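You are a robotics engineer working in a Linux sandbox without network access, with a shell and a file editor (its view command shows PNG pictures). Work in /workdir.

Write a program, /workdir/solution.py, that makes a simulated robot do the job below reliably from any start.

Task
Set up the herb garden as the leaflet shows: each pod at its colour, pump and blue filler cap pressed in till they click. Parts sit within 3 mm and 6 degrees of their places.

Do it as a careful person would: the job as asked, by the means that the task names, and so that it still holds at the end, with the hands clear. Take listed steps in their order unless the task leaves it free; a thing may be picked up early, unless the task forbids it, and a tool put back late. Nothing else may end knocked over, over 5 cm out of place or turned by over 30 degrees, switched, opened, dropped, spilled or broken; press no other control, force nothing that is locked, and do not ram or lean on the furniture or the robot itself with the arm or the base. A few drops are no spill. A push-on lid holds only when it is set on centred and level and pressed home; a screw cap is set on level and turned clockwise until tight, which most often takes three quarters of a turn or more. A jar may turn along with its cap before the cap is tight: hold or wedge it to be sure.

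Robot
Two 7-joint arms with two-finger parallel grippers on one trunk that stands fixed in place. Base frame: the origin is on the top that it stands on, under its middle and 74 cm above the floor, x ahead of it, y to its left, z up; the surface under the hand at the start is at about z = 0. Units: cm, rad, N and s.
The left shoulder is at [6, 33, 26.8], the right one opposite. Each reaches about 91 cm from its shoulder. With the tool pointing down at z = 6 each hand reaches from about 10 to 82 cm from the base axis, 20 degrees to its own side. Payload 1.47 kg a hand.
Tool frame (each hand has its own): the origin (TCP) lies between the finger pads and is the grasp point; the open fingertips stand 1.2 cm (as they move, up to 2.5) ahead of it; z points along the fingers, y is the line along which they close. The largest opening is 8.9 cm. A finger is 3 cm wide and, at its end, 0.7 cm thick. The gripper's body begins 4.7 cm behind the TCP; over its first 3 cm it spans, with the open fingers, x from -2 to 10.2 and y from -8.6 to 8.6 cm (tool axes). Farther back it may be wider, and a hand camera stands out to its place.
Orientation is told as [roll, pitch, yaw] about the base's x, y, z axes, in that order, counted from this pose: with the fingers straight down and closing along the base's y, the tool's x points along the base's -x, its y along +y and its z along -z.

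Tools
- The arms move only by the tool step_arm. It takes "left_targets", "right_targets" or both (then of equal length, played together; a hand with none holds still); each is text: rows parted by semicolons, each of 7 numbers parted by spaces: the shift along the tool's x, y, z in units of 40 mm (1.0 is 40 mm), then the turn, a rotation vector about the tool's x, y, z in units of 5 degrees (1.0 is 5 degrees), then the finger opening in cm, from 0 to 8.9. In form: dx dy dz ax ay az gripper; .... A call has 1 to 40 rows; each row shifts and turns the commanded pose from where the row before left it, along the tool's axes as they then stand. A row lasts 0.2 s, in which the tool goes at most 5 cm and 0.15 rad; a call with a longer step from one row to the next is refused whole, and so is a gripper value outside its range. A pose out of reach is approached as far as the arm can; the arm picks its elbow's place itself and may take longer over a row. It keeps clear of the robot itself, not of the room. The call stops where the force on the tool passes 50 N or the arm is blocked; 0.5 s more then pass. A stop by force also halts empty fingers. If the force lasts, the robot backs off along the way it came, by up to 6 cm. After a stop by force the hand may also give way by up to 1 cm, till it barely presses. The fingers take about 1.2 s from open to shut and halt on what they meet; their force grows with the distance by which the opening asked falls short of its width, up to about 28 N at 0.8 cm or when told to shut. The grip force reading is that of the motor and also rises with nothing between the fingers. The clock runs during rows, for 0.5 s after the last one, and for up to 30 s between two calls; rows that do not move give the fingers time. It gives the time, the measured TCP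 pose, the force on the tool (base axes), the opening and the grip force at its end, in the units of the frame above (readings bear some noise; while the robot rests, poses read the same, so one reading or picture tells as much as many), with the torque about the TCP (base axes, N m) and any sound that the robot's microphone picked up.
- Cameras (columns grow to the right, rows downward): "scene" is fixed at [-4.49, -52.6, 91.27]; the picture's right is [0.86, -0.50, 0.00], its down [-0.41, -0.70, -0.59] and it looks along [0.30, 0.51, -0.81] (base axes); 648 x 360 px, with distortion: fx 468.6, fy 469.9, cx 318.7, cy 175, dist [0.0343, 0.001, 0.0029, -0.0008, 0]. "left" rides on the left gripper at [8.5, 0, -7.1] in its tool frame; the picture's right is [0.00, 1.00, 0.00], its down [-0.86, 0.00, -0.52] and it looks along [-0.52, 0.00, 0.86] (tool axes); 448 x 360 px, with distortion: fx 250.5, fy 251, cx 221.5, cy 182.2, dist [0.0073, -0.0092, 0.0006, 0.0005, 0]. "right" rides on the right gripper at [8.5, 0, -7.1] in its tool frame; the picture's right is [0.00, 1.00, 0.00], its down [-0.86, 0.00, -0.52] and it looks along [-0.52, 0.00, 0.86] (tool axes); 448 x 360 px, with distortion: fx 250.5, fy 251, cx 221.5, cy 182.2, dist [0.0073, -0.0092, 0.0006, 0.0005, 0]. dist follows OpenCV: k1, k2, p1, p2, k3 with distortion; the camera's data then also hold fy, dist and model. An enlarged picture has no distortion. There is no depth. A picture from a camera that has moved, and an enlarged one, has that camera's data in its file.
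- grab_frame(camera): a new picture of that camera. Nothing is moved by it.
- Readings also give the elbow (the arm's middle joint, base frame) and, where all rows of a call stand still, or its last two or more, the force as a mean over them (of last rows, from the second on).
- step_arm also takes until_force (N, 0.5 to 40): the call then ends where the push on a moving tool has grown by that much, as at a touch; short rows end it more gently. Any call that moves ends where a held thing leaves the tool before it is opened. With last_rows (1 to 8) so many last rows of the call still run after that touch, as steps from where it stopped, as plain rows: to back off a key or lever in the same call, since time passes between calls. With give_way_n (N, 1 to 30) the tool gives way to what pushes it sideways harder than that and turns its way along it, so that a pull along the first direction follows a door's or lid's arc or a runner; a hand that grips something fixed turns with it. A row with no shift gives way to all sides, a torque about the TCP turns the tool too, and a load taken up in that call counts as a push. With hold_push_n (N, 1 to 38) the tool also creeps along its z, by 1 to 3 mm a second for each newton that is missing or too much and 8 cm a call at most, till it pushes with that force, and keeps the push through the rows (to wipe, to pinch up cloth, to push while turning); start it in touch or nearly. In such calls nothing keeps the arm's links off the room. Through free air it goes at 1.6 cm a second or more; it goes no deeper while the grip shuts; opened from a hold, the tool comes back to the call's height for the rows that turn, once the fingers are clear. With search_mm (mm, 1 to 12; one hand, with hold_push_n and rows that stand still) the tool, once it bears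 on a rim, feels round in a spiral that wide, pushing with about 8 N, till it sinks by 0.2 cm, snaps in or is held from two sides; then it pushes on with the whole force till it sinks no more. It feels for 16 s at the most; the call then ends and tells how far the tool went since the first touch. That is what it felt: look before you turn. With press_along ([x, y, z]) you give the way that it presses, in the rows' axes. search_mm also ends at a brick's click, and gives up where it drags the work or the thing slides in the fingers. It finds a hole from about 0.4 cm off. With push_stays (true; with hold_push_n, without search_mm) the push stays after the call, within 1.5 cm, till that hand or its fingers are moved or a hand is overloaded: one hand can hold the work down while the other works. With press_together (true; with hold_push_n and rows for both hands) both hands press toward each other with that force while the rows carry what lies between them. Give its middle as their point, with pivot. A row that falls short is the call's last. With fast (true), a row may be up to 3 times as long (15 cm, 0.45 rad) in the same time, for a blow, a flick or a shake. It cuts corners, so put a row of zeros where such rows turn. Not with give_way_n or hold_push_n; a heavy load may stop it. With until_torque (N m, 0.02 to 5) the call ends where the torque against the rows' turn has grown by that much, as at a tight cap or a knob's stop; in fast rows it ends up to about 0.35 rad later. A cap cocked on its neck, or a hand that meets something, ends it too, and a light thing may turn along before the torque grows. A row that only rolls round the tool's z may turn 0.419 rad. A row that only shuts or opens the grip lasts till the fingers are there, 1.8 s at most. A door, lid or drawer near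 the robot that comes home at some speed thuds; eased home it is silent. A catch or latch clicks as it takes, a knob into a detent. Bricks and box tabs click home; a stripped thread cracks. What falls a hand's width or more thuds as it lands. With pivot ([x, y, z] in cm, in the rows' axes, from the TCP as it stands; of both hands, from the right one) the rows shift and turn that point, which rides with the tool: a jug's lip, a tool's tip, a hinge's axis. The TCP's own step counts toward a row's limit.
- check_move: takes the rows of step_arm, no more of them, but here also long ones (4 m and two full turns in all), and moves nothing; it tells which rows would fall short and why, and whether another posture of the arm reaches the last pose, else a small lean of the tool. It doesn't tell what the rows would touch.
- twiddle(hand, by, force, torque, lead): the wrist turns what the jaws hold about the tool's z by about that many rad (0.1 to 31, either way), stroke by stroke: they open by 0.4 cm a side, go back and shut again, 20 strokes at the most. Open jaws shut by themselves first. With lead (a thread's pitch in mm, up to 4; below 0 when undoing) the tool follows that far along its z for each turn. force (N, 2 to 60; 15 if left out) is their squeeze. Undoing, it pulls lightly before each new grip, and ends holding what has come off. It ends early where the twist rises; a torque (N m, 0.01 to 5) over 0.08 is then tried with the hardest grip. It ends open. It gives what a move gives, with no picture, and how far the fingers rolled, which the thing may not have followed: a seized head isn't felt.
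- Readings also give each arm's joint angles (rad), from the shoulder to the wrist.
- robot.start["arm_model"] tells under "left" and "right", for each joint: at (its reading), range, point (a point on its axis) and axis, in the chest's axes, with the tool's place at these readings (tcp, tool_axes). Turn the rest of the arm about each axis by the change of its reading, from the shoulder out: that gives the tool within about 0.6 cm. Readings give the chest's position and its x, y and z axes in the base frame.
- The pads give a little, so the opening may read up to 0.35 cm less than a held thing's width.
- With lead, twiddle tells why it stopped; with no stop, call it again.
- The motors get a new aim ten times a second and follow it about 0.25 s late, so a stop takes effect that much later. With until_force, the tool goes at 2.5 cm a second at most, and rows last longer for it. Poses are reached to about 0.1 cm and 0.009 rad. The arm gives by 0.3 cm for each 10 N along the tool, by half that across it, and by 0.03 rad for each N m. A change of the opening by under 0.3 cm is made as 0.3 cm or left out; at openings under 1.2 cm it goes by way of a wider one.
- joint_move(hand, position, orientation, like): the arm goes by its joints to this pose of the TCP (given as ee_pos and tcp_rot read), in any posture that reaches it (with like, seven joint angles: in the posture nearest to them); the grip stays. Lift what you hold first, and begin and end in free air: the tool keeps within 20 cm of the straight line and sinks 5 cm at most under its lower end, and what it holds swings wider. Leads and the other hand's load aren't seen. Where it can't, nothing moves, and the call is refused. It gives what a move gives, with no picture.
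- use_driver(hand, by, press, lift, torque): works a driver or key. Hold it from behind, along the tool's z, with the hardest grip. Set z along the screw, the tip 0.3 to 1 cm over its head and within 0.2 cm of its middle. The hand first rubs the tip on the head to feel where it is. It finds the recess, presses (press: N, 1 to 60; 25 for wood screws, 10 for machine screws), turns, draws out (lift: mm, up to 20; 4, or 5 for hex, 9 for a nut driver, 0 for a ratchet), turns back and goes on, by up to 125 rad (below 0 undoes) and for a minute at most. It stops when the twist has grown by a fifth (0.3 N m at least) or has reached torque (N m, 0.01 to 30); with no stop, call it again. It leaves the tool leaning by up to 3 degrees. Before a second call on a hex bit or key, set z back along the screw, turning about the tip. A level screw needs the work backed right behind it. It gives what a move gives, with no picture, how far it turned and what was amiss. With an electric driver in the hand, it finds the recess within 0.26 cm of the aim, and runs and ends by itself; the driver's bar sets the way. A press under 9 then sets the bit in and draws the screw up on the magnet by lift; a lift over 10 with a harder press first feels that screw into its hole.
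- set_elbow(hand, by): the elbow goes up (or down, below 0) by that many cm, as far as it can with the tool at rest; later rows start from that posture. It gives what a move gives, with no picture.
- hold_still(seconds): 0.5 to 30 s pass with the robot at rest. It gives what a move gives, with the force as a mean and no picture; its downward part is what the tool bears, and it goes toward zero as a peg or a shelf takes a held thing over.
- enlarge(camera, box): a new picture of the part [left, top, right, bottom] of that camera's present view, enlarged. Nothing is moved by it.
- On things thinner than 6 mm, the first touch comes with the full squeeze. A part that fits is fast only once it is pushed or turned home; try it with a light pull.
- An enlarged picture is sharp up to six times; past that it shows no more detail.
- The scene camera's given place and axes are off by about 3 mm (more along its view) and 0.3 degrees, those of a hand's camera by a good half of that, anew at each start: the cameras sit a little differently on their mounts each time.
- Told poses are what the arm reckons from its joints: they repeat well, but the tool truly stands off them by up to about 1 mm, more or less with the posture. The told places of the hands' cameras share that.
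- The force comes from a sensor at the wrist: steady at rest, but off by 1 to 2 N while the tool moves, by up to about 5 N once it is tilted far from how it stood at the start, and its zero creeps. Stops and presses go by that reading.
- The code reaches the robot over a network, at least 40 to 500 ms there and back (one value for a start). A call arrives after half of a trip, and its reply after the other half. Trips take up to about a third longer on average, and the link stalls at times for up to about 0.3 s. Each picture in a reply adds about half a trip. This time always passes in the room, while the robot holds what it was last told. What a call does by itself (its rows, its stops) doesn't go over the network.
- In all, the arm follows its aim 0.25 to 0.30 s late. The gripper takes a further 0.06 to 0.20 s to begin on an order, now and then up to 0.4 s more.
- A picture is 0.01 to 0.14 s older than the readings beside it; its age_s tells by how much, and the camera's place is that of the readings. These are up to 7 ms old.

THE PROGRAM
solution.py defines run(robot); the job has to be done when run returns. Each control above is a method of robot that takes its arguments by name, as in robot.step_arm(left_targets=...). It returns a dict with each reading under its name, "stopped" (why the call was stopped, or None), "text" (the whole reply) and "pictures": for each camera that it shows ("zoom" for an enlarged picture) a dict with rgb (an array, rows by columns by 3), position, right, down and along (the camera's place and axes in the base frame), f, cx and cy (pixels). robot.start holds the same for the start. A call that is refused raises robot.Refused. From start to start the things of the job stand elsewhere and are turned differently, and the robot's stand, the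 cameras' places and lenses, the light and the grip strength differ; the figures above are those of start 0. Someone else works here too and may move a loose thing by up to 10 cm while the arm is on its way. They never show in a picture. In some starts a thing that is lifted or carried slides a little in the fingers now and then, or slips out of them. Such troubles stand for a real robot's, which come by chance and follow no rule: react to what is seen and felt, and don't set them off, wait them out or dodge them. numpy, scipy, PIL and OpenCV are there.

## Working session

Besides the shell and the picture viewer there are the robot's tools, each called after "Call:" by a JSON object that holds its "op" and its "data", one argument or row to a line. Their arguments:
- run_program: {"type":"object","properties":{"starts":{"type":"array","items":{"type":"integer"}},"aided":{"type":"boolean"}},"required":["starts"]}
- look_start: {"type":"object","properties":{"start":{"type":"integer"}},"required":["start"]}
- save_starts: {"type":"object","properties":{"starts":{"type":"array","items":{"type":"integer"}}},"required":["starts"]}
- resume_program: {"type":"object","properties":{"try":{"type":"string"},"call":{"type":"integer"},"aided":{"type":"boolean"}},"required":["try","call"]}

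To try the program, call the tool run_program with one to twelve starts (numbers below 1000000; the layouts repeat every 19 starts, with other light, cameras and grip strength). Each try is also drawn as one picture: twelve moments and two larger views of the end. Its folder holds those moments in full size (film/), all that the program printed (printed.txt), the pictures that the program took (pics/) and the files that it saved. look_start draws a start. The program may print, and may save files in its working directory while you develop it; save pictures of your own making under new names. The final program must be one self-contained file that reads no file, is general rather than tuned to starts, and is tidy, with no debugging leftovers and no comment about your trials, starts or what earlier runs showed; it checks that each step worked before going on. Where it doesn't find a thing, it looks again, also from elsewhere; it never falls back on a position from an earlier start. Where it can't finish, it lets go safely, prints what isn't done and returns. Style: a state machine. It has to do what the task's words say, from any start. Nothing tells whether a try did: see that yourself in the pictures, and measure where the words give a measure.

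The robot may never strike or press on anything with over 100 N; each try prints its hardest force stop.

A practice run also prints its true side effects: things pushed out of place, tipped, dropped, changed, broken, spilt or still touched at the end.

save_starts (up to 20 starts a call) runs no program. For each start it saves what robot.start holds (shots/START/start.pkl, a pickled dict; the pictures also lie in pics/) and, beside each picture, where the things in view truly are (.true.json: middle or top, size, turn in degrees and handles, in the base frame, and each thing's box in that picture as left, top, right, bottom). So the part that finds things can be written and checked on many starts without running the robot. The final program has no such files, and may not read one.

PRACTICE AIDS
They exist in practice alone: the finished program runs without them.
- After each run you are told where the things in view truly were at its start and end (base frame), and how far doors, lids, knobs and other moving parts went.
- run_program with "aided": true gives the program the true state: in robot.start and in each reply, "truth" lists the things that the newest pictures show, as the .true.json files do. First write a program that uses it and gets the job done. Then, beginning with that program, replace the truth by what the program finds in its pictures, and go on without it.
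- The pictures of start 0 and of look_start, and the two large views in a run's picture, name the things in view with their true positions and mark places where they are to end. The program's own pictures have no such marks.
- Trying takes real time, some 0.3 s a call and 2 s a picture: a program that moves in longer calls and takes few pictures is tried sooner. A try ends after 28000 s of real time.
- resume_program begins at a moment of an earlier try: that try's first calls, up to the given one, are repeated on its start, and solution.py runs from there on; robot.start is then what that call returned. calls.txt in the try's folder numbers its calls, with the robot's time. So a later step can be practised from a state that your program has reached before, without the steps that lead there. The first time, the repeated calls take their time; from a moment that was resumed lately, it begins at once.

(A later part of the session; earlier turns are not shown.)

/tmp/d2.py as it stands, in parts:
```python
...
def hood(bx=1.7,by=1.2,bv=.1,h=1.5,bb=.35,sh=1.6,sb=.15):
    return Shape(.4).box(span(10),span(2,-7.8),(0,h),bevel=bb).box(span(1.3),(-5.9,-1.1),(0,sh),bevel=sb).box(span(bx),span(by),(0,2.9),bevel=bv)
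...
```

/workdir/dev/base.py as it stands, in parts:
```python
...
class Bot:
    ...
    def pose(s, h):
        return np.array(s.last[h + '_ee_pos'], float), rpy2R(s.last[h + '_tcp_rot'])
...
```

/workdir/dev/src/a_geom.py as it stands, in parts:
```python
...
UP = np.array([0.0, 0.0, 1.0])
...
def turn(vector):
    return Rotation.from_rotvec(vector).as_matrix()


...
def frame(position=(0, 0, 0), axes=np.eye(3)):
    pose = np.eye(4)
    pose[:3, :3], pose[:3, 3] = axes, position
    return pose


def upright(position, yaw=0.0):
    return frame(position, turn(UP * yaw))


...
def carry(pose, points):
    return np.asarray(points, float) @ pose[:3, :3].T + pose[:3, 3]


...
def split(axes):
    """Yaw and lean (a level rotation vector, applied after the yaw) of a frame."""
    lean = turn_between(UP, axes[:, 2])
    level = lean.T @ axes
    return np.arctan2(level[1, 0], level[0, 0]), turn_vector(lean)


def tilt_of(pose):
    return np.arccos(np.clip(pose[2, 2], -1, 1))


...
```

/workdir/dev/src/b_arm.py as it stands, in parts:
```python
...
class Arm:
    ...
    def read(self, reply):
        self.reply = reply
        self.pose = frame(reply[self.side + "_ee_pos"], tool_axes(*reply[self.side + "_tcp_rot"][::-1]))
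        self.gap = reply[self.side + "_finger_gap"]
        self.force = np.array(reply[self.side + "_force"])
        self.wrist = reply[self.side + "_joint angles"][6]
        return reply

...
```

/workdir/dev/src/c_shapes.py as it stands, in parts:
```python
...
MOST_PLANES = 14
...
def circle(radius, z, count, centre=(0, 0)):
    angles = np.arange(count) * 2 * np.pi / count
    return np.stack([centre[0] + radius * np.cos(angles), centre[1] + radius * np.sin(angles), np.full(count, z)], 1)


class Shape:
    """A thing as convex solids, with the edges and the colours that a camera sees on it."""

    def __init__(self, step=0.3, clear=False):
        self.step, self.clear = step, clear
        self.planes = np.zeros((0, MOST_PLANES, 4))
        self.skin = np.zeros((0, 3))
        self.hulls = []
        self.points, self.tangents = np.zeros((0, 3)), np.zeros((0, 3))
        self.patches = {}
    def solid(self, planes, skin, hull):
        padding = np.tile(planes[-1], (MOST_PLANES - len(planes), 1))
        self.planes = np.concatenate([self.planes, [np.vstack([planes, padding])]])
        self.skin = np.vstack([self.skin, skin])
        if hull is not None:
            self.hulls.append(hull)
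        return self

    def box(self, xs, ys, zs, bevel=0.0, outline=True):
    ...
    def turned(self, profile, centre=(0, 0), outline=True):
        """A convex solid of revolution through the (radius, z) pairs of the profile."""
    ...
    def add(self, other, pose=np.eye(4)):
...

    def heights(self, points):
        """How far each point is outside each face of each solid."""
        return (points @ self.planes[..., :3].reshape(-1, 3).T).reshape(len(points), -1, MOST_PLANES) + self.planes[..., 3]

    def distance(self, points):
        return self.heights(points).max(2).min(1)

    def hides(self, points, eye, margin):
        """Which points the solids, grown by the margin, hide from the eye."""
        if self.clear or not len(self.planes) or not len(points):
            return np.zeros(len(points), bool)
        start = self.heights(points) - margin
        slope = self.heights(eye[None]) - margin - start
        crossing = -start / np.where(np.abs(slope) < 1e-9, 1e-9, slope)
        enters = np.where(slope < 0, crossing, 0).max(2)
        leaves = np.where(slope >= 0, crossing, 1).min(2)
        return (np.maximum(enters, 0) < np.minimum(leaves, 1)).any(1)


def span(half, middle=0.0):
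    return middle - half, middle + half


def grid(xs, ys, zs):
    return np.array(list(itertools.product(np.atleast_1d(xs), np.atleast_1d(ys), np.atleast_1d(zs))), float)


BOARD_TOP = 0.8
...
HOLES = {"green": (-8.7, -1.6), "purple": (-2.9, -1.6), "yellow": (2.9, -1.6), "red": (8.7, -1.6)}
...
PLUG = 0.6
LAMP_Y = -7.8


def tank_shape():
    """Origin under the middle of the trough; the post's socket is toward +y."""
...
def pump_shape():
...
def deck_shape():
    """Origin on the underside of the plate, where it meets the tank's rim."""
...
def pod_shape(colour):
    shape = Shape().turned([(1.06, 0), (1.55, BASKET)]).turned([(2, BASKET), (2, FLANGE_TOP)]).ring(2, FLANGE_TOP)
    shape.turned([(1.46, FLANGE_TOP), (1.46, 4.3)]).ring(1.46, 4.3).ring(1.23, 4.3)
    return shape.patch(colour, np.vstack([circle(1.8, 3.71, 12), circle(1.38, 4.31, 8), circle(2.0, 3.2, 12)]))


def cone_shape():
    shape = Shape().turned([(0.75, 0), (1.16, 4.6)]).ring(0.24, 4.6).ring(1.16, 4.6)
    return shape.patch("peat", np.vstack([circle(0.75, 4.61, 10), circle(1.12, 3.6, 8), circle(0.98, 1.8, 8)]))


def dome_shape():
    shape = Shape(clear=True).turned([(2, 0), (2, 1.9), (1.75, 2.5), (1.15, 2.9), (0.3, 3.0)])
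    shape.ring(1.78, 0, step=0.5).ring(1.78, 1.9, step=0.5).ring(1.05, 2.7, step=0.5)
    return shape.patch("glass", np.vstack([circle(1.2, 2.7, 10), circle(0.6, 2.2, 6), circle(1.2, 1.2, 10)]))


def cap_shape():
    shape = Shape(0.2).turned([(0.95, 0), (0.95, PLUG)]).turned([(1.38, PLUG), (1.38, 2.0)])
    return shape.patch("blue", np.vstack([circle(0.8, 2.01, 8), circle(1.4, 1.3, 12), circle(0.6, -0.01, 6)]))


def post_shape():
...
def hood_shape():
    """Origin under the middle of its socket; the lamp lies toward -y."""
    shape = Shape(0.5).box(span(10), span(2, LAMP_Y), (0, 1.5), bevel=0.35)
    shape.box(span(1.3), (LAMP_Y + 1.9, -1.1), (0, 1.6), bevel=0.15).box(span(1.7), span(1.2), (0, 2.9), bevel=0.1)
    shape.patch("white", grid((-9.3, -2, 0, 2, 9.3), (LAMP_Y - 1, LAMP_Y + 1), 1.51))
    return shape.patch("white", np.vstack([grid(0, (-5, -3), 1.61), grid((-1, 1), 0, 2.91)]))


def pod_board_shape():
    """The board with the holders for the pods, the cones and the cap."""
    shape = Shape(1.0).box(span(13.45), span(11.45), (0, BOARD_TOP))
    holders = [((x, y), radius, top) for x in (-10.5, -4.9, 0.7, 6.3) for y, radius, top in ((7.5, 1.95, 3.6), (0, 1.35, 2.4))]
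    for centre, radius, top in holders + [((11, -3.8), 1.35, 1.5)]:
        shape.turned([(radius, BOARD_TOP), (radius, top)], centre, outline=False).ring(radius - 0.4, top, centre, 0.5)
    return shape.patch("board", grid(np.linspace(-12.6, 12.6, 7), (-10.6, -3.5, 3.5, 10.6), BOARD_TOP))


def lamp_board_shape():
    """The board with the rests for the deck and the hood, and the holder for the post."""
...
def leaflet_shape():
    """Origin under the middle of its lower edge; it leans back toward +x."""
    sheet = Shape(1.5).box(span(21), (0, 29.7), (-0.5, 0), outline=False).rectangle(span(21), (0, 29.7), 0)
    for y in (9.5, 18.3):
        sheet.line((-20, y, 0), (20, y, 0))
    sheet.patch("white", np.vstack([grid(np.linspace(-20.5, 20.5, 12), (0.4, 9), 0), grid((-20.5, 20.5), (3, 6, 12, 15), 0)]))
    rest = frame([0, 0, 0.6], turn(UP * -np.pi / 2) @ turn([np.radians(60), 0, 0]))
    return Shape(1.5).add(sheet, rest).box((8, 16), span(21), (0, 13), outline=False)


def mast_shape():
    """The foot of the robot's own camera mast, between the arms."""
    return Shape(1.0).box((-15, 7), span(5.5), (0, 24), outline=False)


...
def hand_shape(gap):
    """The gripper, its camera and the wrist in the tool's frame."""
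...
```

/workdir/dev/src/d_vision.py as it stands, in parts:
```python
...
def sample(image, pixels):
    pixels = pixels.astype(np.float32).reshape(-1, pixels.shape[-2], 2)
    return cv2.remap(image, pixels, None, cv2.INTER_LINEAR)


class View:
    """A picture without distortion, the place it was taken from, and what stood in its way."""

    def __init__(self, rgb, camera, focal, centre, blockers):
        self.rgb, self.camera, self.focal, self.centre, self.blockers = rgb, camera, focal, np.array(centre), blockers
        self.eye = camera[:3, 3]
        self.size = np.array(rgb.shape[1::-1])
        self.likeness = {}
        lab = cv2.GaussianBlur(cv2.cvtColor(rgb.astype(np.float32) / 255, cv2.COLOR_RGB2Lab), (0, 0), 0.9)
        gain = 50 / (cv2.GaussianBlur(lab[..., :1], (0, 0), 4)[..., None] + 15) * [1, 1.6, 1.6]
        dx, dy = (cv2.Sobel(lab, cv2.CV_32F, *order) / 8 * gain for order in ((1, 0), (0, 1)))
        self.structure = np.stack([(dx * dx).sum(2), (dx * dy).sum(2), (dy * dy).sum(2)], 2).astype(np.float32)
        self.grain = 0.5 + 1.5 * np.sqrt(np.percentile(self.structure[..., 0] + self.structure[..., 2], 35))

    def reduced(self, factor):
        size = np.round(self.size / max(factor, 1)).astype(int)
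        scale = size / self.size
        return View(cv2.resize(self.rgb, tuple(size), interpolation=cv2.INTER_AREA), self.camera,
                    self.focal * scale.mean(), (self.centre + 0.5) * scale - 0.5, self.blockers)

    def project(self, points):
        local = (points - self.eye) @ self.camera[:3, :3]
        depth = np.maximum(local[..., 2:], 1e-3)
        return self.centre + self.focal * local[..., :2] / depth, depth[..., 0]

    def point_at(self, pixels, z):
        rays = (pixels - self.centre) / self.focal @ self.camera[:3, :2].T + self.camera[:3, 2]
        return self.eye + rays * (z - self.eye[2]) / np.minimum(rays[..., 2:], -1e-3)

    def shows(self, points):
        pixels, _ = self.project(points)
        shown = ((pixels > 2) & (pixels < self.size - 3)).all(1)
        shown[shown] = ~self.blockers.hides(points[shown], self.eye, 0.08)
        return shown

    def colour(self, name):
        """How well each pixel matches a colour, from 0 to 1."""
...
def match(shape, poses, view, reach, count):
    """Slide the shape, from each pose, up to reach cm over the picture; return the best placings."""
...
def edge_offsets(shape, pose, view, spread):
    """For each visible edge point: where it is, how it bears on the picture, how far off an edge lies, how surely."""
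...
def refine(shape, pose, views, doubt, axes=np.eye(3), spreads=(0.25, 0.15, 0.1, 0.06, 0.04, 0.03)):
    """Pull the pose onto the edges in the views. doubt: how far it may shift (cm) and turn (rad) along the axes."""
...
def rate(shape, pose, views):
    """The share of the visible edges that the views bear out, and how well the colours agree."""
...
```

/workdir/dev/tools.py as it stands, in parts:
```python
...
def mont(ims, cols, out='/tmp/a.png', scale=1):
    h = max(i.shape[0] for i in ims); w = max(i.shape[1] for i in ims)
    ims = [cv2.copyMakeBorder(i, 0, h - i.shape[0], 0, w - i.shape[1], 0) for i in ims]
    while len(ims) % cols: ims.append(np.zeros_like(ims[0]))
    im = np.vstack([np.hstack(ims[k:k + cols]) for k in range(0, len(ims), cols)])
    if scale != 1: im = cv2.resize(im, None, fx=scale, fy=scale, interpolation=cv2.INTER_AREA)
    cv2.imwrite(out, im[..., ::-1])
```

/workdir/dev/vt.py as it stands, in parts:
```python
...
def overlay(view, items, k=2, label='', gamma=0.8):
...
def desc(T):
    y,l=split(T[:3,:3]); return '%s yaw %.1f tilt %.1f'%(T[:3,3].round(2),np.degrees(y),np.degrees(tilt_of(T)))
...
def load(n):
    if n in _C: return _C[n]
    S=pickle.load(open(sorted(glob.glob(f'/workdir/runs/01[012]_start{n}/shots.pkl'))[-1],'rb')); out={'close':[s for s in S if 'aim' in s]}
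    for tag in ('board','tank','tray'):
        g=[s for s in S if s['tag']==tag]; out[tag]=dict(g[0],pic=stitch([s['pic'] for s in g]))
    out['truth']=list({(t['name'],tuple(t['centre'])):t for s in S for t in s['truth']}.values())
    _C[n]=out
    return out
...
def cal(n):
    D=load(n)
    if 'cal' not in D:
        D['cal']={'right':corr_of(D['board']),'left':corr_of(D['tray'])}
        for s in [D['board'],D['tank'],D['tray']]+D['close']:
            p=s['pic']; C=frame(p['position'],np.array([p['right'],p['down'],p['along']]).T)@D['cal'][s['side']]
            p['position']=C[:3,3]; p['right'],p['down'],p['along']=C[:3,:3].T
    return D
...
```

```bash
cd /workdir/dev; python - <<'E'
s=open('src/d_vision.py').read()
s=s.replace('''class View:
''','''def white_balance(rgb):
    """Gains that take the cast out of a picture of the table, whose least warm things are white or grey."""
    pixels = rgb[::4, ::4].reshape(-1, 3).astype(float)
    logs = np.log(pixels[(pixels.mean(1) > 70) & (pixels.max(1) < 250)] + 8)
    warmth = logs[:, 0] - logs[:, 2]
    coolest = logs[warmth <= np.percentile(warmth, 15)]
    cast = np.median(coolest - coolest.mean(1, keepdims=True), 0) - [0.02, 0.0, -0.02]
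    return np.exp(-cast)


class View:
''')
open('src/d_vision.py','w').write(s)
s=open('vt.py').read()
s=s.replace('''        for s in [D['board'],D['tank'],D['tray']]+D['close']:
            p=s['pic'];''','''        WB={'right':white_balance(D['board']['pic']['rgb']),'left':white_balance(D['tank']['pic']['rgb'])}
        for s in [D['board'],D['tank'],D['tray']]+D['close']:
            s['pic']['rgb']=np.clip(s['pic']['rgb']*WB[s['side']],0,255).astype(np.uint8)
            p=s['pic'];''')
s+='''
np.set_printoptions(precision=2,suppress=True,linewidth=200)
def mkview(s, off=(0,0,0), block=True):
    p=s['pic']; C=frame(p['position']+s['tool'][:3,:3]@np.array(off),np.array([p['right'],p['down'],p['along']]).T)
    b=Shape()
    if block: b.add(hand_shape(s['gap']),s['tool']); b.planes=b.planes[:8]
    return View(p['rgb'],C,p['f'],(p['cx']-.5,p['cy']-.5),b)
'''
open('vt.py','w').write(s)
s=open('src/d_vision.py').read()
s=s.replace('''    def __init__(self, rgb, camera, focal, centre, blockers):
        self.rgb, self.camera, self.focal, self.centre, self.blockers = rgb, camera, focal, np.array(centre), blockers
''','''    def __init__(self, rgb, camera, focal, centre, blockers):
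        self.rgb, self.camera, self.focal, self.centre = rgb, camera, focal, np.array(centre)
        self.hand = self.blockers = blockers
''')
s=s.replace('''        shown[shown] = ~self.blockers.hides(points[shown], self.eye, 0.08)
''','''        shown[shown] = ~self.blockers.hides(points[shown], self.eye, 0.08)
''')
open('src/d_vision.py','w').write(s)
s=open('src/c_shapes.py').read()
s=s.replace('''    def hides(self, points, eye, margin):
        """Which points the solids, grown by the margin, hide from the eye."""
        if self.clear or not len(self.planes) or not len(points):
            return np.zeros(len(points), bool)
        start = self.heights(points) - margin
        slope = self.heights(eye[None]) - margin - start
''','''    def hides(self, points, eye, margin):
        """Which points the solids, grown by the margin, hide from the eye."""
        if self.clear or not len(self.planes) or not len(points):
            return np.zeros(len(points), bool)
        planes = self.near(np.vstack([corners(points), eye]), margin)
        start = heights(planes, points) - margin
        slope = heights(planes, eye[None]) - margin - start
''')
s=s.replace('''    def heights(self, points):
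        """How far each point is outside each face of each solid."""
        return (points @ self.planes[..., :3].reshape(-1, 3).T).reshape(len(points), -1, MOST_PLANES) + self.planes[..., 3]

    def distance(self, points):
        return self.heights(points).max(2).min(1)
''','''    def near(self, points, reach):
        """The solids that may come within reach of what the points enclose."""
        return self.planes[heights(self.planes, points).min(0).max(1) < reach]

    def distance(self, points, reach):
        """How far the nearest of the points is from the solids, up to reach; below 0 inside them."""
        return heights(self.near(corners(points), reach), points).max(2).min(initial=reach)
''')
s=s.replace('''class Shape:
''','''def corners(points):
    return grid(*zip(points.min(0), points.max(0)))


def heights(planes, points):
    """How far each point is outside each face of each solid."""
    along = points @ planes[..., :3].reshape(-1, 3).T
    return along.reshape(len(points), len(planes), MOST_PLANES) + planes[..., 3]


class Shape:
''')
s=s.replace('''def mast_shape():
    """The foot of the robot's own camera mast, between the arms."""
    return Shape(1.0).box((-15, 7), span(5.5), (0, 24), outline=False)
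''','''def stand_shape(bases):
    """The robot's own feet: those of its arms and that of the camera mast between them."""
    shape = Shape(1.0).box((-15, 7), span(5.5), (0, 24), outline=False)
    for base in bases:
        shape.turned([(6.6, 0), (6.6, 1.5)], base[:2], outline=False).turned([(4.8, 0), (4.8, 30)], base[:2], outline=False)
    return shape
''')
open('src/c_shapes.py','w').write(s)
E
cat > src/e_things.py <<'E'


# ---------------------------------------------------------------- the things and where they are

class Thing:
    """Something on the table: how it looks, how it may rest, and where it was last seen."""

    def __init__(self, name, shape, colour, size, rests=(), turns=1, perch=0.6):
        self.name, self.shape, self.colour, self.size, self.perch = name, shape, colour, size, perch
        self.turns = turns
        self.rests = [np.eye(3)] + [turn(np.radians(rest)) for rest in rests]
        self.middle = (shape.skin.min(0) + shape.skin.max(0)) / 2
        self.radius = np.linalg.norm(shape.skin - self.middle, axis=1).max()
        self.pose = None

    def centre(self):
        return carry(self.pose, self.middle)

    def attitudes(self):
        """The ways it may be turned at rest."""
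        count = int(2 * np.pi * self.radius / max(1.2 * self.shape.step, 0.8))
        for rest in self.rests:
            alike = 1 if abs(rest[2, 2]) < 0.999 else self.turns or count
            for yaw in np.arange(0, count / alike) * 2 * np.pi / count:
                yield turn(UP * yaw) @ rest

    def standing(self, axes, view, pixel, floor):
        """The pose in which it rests on the floor with its upper part at the pixel."""
        levels = (self.shape.skin - self.middle) @ axes[2]
        z = floor + self.perch - levels.min()
        middle = view.point_at(pixel, z + 0.6 * levels.max())
        return frame([*middle[:2], z] - axes @ self.middle, axes)

    def doubt(self, shift):
        """How far a fit may take it from a rough pose."""
        lean = 0.2 / max(self.radius - 3, 1)
        return (shift, shift, 0.5, lean, lean, 0.15) if self.perch else (shift, shift, 0.02, 0.001, 0.001, 0.1)


def on_table(points):
    return (points[..., 0] > 2) & (points[..., 0] < 75) & (np.abs(points[..., 1]) < 68)


def spots(view, colour, size, z, count):
    """Pixels where the colour gathers over about size cm in free places at height z, the fullest first."""
    small = view.reduced(size / 8 * view.focal / (view.eye[2] - z))
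    like = small.colour(colour).copy()
    rows, columns = np.nonzero(like > 0.05)
    points = small.point_at(np.c_[columns, rows], z)
    like[rows, columns] *= on_table(points) & small.shows(points)
    like = cv2.GaussianBlur(like, (0, 0), 2.5)
    rows, columns = np.nonzero((like >= cv2.dilate(like, np.ones((7, 7)))) & (like > 0.08))
    order = np.argsort(-like[rows, columns])[:count]
    return view.project(small.point_at(np.c_[columns, rows][order], z))[0]


def merit(shape, pose, views):
    edges, colours = rate(shape, pose, views)
    return edges * (0.4 + 0.6 * colours)


def best_fit(thing, poses, views, spreads=(0.3, 0.15, 0.07)):
    fits = [refine(thing.shape, pose, views, thing.doubt(0.5), spreads=spreads) for pose in poses]
    return max(((merit(thing.shape, pose, views), pose) for pose in fits), key=lambda pair: pair[0], default=(0, None))


def candidates(thing, view, floor, count):
    """Poses in which the thing may be resting in the view, the likeliest first."""
    found = []
    for pixel in spots(view, thing.colour, thing.size, floor + thing.perch + 1.5, count):
        poses = [thing.standing(axes, view, pixel, floor) for axes in thing.attitudes()]
        found.append(best_fit(thing, match(thing.shape, poses, view, 0.7 * thing.radius, 3), [view]))
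    return [pose for _, pose in sorted(found, key=lambda pair: -pair[0])]


class World:
    """Everything on the table, as far as it has been seen."""

    def __init__(self, bases):
        self.stand = stand_shape(bases)
        self.leaflet = Thing("leaflet", leaflet_shape(), "white", 20, perch=0)
        self.tank = Thing("tank", tank_shape(), "white", 14, perch=0)
        self.pod_board = Thing("pod board", pod_board_shape(), "board", 22, perch=0)
        self.lamp_board = Thing("lamp board", lamp_board_shape(), "board", 22, perch=0)
        self.deck = Thing("deck", deck_shape(), "grey", 12, perch=1.0)
        self.hood = Thing("hood", hood_shape(), "white", 8, perch=1.2)
        self.post = Thing("post", post_shape(), "grey", 4, [(90, 0, 0), (0, 90, 0)], turns=2)
        self.pump = Thing("pump", pump_shape(), "dark", 4, [(90, 0, 0), (0, 90, 0)], turns=2)
        self.cap = Thing("cap", cap_shape(), "blue", 2.8, [(30, 0, 0), (80, 0, 0), (180, 0, 0)], turns=0)
        self.pods = [Thing(colour + " pod", pod_shape(colour), colour, 4, [(72, 0, 0), (180, 0, 0)], turns=0) for colour in HOLES]
        self.cones = [Thing("cone", cone_shape(), "peat", 2.6, [(85, 0, 0), (180, 0, 0)], turns=0) for _ in HOLES]
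        self.domes = [Thing("dome", dome_shape(), "glass", 4, [(17, 0, 0), (90, 0, 0), (180, 0, 0)], turns=0) for _ in HOLES]
        self.things = [self.tank, self.leaflet, self.deck, self.lamp_board, self.hood, self.pod_board,
                       *self.pods, self.cap, self.pump, self.post, *self.cones, *self.domes]

    def around(self, *but):
        """All known solids but those of the given things."""
        shape = Shape().add(self.stand)
        for thing in self.things:
            if thing.pose is not None and thing not in but:
                shape.add(thing.shape, thing.pose)
        return shape

    def block(self, views, *but):
        others = self.around(*but)
        for view in views:
            view.blockers = Shape().add(others).add(view.hand)

    def search(self, thing, views):
        self.block(views, thing)
        poses = [pose for view in views for pose in candidates(thing, view, 0, 3 if thing.size > 6 else 6)[:2]]
        if thing is self.post and self.lamp_board.pose is not None:
            poses += [pose for view in views for pose in match(thing.shape, [self.lamp_board.pose @ frame(POST_HOLDER)], view, 1, 1)]
        return sorted((best_fit(thing, [pose], views) for pose in poses), key=lambda pair: -pair[0])
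E
python - <<'E'
s=open('/workdir/dev/src/c_shapes.py').read()
s=s.replace("LAMP_Y = -7.8\n","LAMP_Y = -7.8\nPOST_HOLDER = (7.9, -2.45, BOARD_TOP)\n")
open('/workdir/dev/src/c_shapes.py','w').write(s)
E
cat > /tmp/f2.py <<'E'
exec(open('/workdir/dev/vt.py').read())
import sys
for n in eval(sys.argv[1]):
    D=cal(n); V=[mkview(D[t]) for t in('board','tank','tray')]; W=World([np.array([6,33.]),np.array([6,-33.])]); t0=time.time(); out=[]; res={}
    for k,t in enumerate(W.things):
        c=W.search(t,V)
        if not c: out.append(t.name+' NONE'); continue
        m,t.pose=c[0]; other=[x for x,p in c if np.linalg.norm(carry(p,t.middle)-t.centre())>1.5]
        key={'leaflet':'zz','lamp board':'zz','pod board':'zz'}.get(t.name,t.name.split()[0])
        tr=[x for x in D['truth'] if key in x['name']]; e=''
        if tr:
            err=min(np.linalg.norm((t.centre()-x['centre'])[:2]) for x in tr)
            if err>0.35: e='!%.1f'%err
        out.append('%s %.2f%s%s%s'%(t.name[:5],m,'/%.2f'%other[0] if other and t.name not in('cone','dome') else '',' t%.0f'%np.degrees(tilt_of(t.pose)) if tilt_of(t.pose)>.1 else '',e))
    print(n,'%.0fs'%(time.time()-t0),' | '.join(out),flush=True)
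    pickle.dump([t.pose for t in W.things],open(f'/tmp/W{n}.pkl','wb'))
E
export OMP_NUM_THREADS=1 OPENBLAS_NUM_THREADS=1; python /tmp/f2.py "(20,24)" & python /tmp/f2.py "(21,30)"; wait
```

```text
20 49s tank 0.62/0.13 | leafl 0.07/0.05 | deck 0.76/0.22 | lamp  0.27/0.19 | hood 0.46/0.36!5.7 | pod b 0.15/0.12 | green 0.62/0.42 t38!57.2 | purpl 0.33 t8 | yello 0.62/0.20 t176 | red p 0.40/0.15 t171 | cap 0.69/0.28 t8 | pump 0.39/0.33 t92 | post 0.35/0.24 t84!37.4 | cone 0.43 t74!37.9 | cone 0.49 t73!35.1 | cone 0.59 t108!36.5 | cone 0.35 t88!41.9 | dome 0.45 t21 | dome 0.44 | dome 0.37 | dome 0.32 t88!22.0
21 49s tank 0.61/0.15 | leafl 0.08/0.08 | deck 0.79/0.09!0.4 | lamp  0.43/0.38 | hood 0.62/0.41 | pod b 0.46/0.16 | green 0.54 | purpl 0.52 | yello 0.60/0.26 | red p 0.43/0.40 t60!99.6 | cap 0.70/0.33 t13 | pump 0.56/0.40 t77 | post 0.66/0.50 t93!25.3 | cone 0.71 | cone 0.69 | cone 0.72 t6 | cone 0.50 t70!29.6 | dome 0.36 t17!0.8 | dome 0.35 t7!0.6 | dome 0.42 t83!25.8 | dome 0.28 t6!0.4
24 46s tank 0.70/0.29 | leafl 0.11/0.10 | deck 0.73/0.09 | lamp  0.31/0.29 | hood 0.45/0.37!37.8 | pod b 0.40/0.40 | green 0.56 | purpl 0.53 | yello 0.60/0.22 | red p 0.64/0.44 t169!0.4 | cap 0.77/0.24 t10 | pump 0.44/0.43 t93 | post 0.44/0.36 t89!36.5 | cone 0.41 t78!4.1 | cone 0.34 t74!5.3 | cone 0.38 t77!4.1 | cone 0.32 t65!27.9 | dome 0.54 t18!0.5 | dome 0.37 t19 | dome 0.38 | dome 0.37
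30 46s tank 0.52/0.36 | leafl 0.08/0.08 | deck 0.77/0.11 | lamp  0.51/0.24 | hood 0.52/0.37 | pod b 0.29/0.13 | green 0.40 t8 | purpl 0.50 | yello 0.67/0.30 t173!67.4 | red p 0.73/0.36 t166!0.5 | cap 0.84/0.27 t34 | pump 0.44/0.33 t94!0.4 | post 0.48/0.31 | cone 0.32 t115!43.6 | cone 0.39 t112!43.6 | cone 0.29 t113!35.9 | cone 0.29 t95!49.9 | dome 0.53 t18!0.5 | dome 0.48 t19 | dome 0.33 t7 | dome 0.30 t84!81.4
```

```bash
cd /workdir/dev; cat > /tmp/f3.py <<'E'
exec(open('/workdir/dev/vt.py').read())
import json
for n in range(0,19,3):
    L=[t for f in glob.glob(f'/workdir/shots/{n}/**/*.true.json',recursive=True) for t in (lambda j: j if isinstance(j,list) else j.get('things',[]))(json.load(open(f)))]
    print(n,{t['name']:(t.get('centre') or t.get('middle'),t.get('size'),t.get('yaw')) for t in L if not any(k in t['name'] for k in('pod','cone','dome','tank','deck','hood','post','pump','cap'))})
ims=[]
for n in (21,24,30,20):
    D=cal(n); v=mkview(D['tank']); P=pickle.load(open(f'/tmp/W{n}.pkl','rb')); print(desc(P[1]))
    ims.append(overlay(v,[(leaflet_shape(),P[1]),(lamp_board_shape(),P[3]),(pod_board_shape(),P[5])],k=1))
mont(ims,2)
E
python /tmp/f3.py
```

```text
0 {}
3 {}
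6 {}
9 {}
12 {}
15 {}
18 {}
[40.6  20.58 -0.  ] yaw -75.3 tilt 0.0
[23.73 39.75  0.01] yaw -2.5 tilt 0.0
[42.85 -6.88  0.  ] yaw 94.5 tilt 0.0
[34.56 32.14  0.01] yaw -176.0 tilt 0.0
```

View /tmp/a.png

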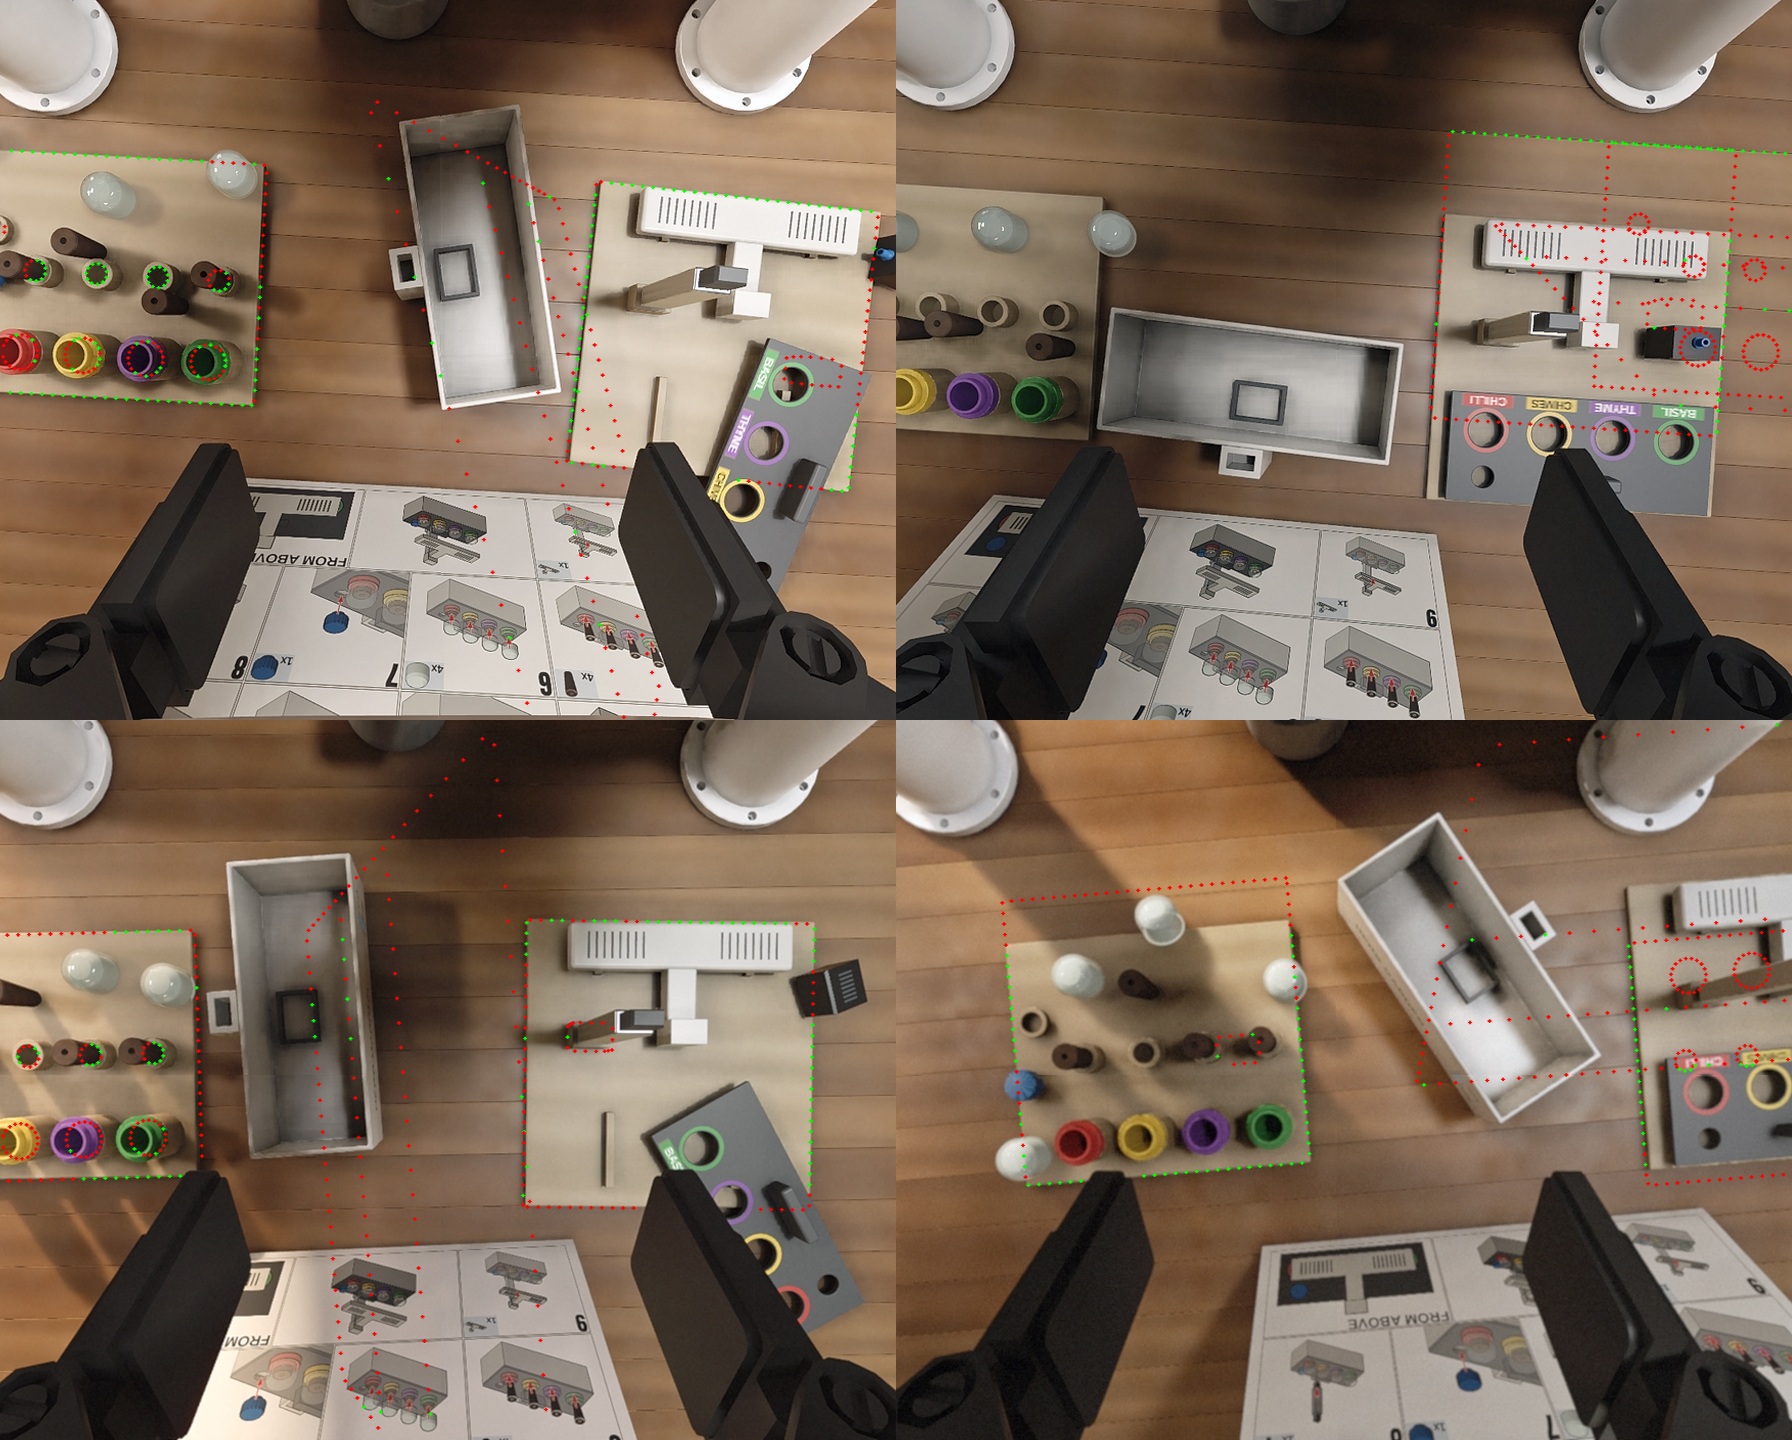

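```bash
cd /workdir/dev; python - <<'E'
s=open('src/e_things.py').read()
s=s.replace('''class World:''','''def leaflet_poses(views):
    """The leaflet faces the robot from behind the work: white above its lower edge, table before and beside it."""
    sheet = carry(LEAFLET_LEAN, grid(np.linspace(-20, 20, 11), (0.5, 8.8), 0))
    around = np.vstack([grid(-1, np.linspace(-20, 20, 11), 0), carry(LEAFLET_LEAN, grid((-22, 22), (1, 4, 7, 10), 0))])
    places, found = grid(np.arange(36, 72, 0.7), np.arange(-36, 36, 1.0), 0), []
    for yaw in np.arange(-0.5, 0.5, 0.04):
        score = 0
        for view in views:
            for points, sign in ((sheet, 1), (around, -1)):
                pixels, _ = view.project(places[:, None] + points @ turn(UP * yaw).T)
                score = score + sign * sample(view.colour("white"), pixels).mean(1)
        found.append((score.max(), upright(places[score.argmax()], yaw)))
    return [pose for _, pose in sorted(found, key=lambda pair: -pair[0])[:3]]


class World:''')
s=s.replace('''        self.things = [self.tank, self.leaflet, self.deck, self.lamp_board, self.hood, self.pod_board,
                       *self.pods, self.cap, self.pump, self.post, *self.cones, *self.domes]
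''','''        self.things = [self.tank, self.leaflet, self.deck, self.hood, self.lamp_board, *self.pods, self.pod_board,
                       self.cap, self.pump, self.post, *self.cones, *self.domes]
''')
i=s.index("    def search(self, thing, views):")
s=s[:i]+'''    def hints(self, thing, views):
        """Where a thing is to be expected from those that it holds or is held by."""
        if thing is self.leaflet:
            return leaflet_poses(views)
        if thing is self.post and self.lamp_board.pose is not None:
            return [self.lamp_board.pose @ frame(POST_HOLDER)]
        if thing is self.lamp_board and self.hood.pose is not None:
            return [upright(carry(self.hood.pose, HOOD_TO_BOARD) * [1, 1, 0], split(self.hood.pose[:3, :3])[0])]
        if thing is self.pod_board:
            pairs = [(x, pod.centre()) for x, pod in zip(POD_HOLDERS, self.pods) if pod.pose is not None]
            return [upright(a * [1, 1, 0], np.arctan2(*(b - a)[1::-1])) @ frame([-x, -POD_ROW, 0])
                    for (x, a), (_, b) in itertools.combinations(pairs, 2)]
        return []

    def search(self, thing, views, upset=False):
        self.block(views, thing)
        poses = self.hints(thing, views)
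        if thing.size:
            poses += [pose for view in views for pose in candidates(thing, view, 0, upset)[:2]]
        return sorted((best_fit(thing, [pose], views) for pose in poses), key=lambda pair: -pair[0])
'''
s=s.replace('Thing("leaflet", leaflet_shape(), "white", 20, perch=0)','Thing("leaflet", leaflet_shape(), "white", 0, perch=0)')
s=s.replace('''def candidates(thing, view, floor, count):''','''def candidates(thing, view, floor, upset):''').replace("floor + thing.perch + 1.5, count):","floor + thing.perch + 1.5, 3 if thing.size > 6 else 6):").replace("for axes in thing.attitudes()]","for axes in thing.attitudes(upset)]")
s=s.replace('''    def attitudes(self):
        """The ways it may be turned at rest."""
        count = int(2 * np.pi * self.radius / max(1.2 * self.shape.step, 0.8))
        for rest in self.rests:
''','''    def attitudes(self, upset):
        """The ways it may be turned at rest, with those after a fall if it may be upset."""
        count = int(2 * np.pi * self.radius / max(1.2 * self.shape.step, 0.8))
        for rest in self.rests + self.falls * upset:
''')
s=s.replace("rests=(), turns=1, perch=0.6):","rests=(), falls=(), turns=1, perch=0.6):").replace('''for rest in rests]
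''','''for rest in rests]
        self.falls = [turn(np.radians(rest)) for rest in falls]
''')
s=s.replace('"grey", 4, [(90, 0, 0), (0, 90, 0)], turns=2)','"grey", 4, [], [(90, 0, 0), (0, 90, 0)], turns=2)')
s=s.replace('[(30, 0, 0), (80, 0, 0), (180, 0, 0)], turns=0','[(30, 0, 0), (80, 0, 0)], [(180, 0, 0)], turns=0')
s=s.replace('4, [(72, 0, 0), (180, 0, 0)], turns=0','4, [], [(72, 0, 0), (180, 0, 0)], turns=0').replace('2.6, [(85, 0, 0), (180, 0, 0)]','2.6, [], [(85, 0, 0), (180, 0, 0)]').replace('[(17, 0, 0), (90, 0, 0), (180, 0, 0)]','[(17, 0, 0)], [(90, 0, 0), (180, 0, 0)]')
open('src/e_things.py','w').write(s)
s=open('src/c_shapes.py').read()
s=s.replace("POST_HOLDER = (7.9, -2.45, BOARD_TOP)\n","POST_HOLDER = (7.9, -2.45, BOARD_TOP)\nHOOD_TO_BOARD = (0.3, 2.45, 0)\nPOD_HOLDERS = (-10.5, -4.9, 0.7, 6.3)\nPOD_ROW = 7.5\nLEAFLET_LEAN = frame([0, 0, 0.6], turn(UP * -np.pi / 2) @ turn([np.radians(60), 0, 0]))\n")
s=s.replace('''    rest = frame([0, 0, 0.6], turn(UP * -np.pi / 2) @ turn([np.radians(60), 0, 0]))
    return Shape(1.5).add(sheet, rest)''','''    return Shape(1.5).add(sheet, LEAFLET_LEAN)''')
s=s.replace("for x in (-10.5, -4.9, 0.7, 6.3) for y, radius, top in ((7.5,","for x in POD_HOLDERS for y, radius, top in ((POD_ROW,")
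open('src/c_shapes.py','w').write(s)
E
export OMP_NUM_THREADS=1 OPENBLAS_NUM_THREADS=1; python /tmp/f2.py "(20,24)" & python /tmp/f2.py "(21,30)"; wait
cat > /tmp/f3.py <<'E'
exec(open('/workdir/dev/vt.py').read())
import sys
ims=[]
for n,tag in eval(sys.argv[1]):
    D=cal(n); v=mkview(D[tag]); P=pickle.load(open(f'/tmp/W{n}.pkl','rb')); W=World([np.array([6,33.]),np.array([6,-33.])])
    for t,p in zip(W.things,P): t.pose=p
    im=(255*(v.rgb/255.)**.8).astype(np.uint8)
    for t in W.things:
        if t.pose is None: continue
        W.block([v],t); pts,_,off,w=edge_offsets(t.shape,t.pose,v,0.06)
        if len(pts):
            for (u,vv),ww in zip(v.project(pts)[0],w): cv2.circle(im,(int(round(u*16)),int(round(vv*16))),14,(0,255,0) if ww>0.4 else (255,0,0),-1,cv2.LINE_AA,4)
    ims.append(im)
mont(ims,2)
E
python /tmp/f3.py "[(21,'tank'),(24,'board'),(30,'tray'),(20,'board')]"
```

```text
21 42s tank 0.61/0.15 | leafl 0.65 | deck 0.79/0.09!0.4 | hood 0.60/0.18 | lamp  0.41/0.39 | green 0.52 | purpl 0.51 | yello 0.58/0.25 | red p 0.48/0.40 | pod b 0.58/0.16 | cap 0.70/0.18 t13 | pump 0.56/0.40 t77 | post 0.47/0.34 | cone 0.69 | cone 0.34 t32!52.3 | cone 0.30 t14!48.6 | cone 0.22 t15!40.7 | dome 0.37 t17!0.8 | dome 0.34 t7!0.6 | dome 0.30 t12!0.4 | dome 0.37
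20 43s tank 0.62/0.13 | leafl 0.60 | deck 0.74/0.23 | hood 0.54/0.31 | lamp  0.47/0.44 | green 0.56/0.43 t43!57.0 | purpl 0.28!0.4 | yello 0.52/0.21 | red p 0.45/0.07 | pod b 0.41/0.13 | cap 0.69/0.21 t8 | pump 0.57/0.39 | post 0.40/0.25 | cone 0.18 t19!24.0 | cone 0.17!40.1 | cone 0.16 t12!38.1 | cone 0.15 t14!23.7 | dome 0.44 | dome 0.42 t22 | dome 0.37 | dome 0.35
24 40s tank 0.70/0.29 | leafl 0.80/0.58 | deck 0.74/0.21 | hood 0.67/0.17 | lamp  0.48/0.39 | green 0.58 | purpl 0.57 | yello 0.60/0.23 | red p 0.54/0.29 | pod b 0.55/0.20 | cap 0.76/0.19 t37 | pump 0.75/0.32 | post 0.46/0.20 | cone 0.18 t9!5.4 | cone 0.24 t9!22.0 | cone 0.15!4.4 | cone 0.20 t11!4.3 | dome 0.55 t18!0.6 | dome 0.44 t8!0.4 | dome 0.41 | dome 0.31 t31
30 41s tank 0.52/0.36 | leafl 0.42/0.40 | deck 0.77/0.08 | hood 0.54/0.31 | lamp  0.47/0.25 | green 0.40 | purpl 0.46 | yello 0.49/0.26 t6 | red p 0.55/0.35!0.4 | pod b 0.39/0.11 | cap 0.84 t34 | pump 0.44/0.28 t94!0.4 | post 0.47/0.36 | cone 0.11 t22!18.2 | cone 0.11!27.0 | cone 0.10 t13!63.3 | cone 0.08!31.3 | dome 0.54 t17!0.5 | dome 0.47 t20 | dome 0.33 t7 | dome 0.27
```

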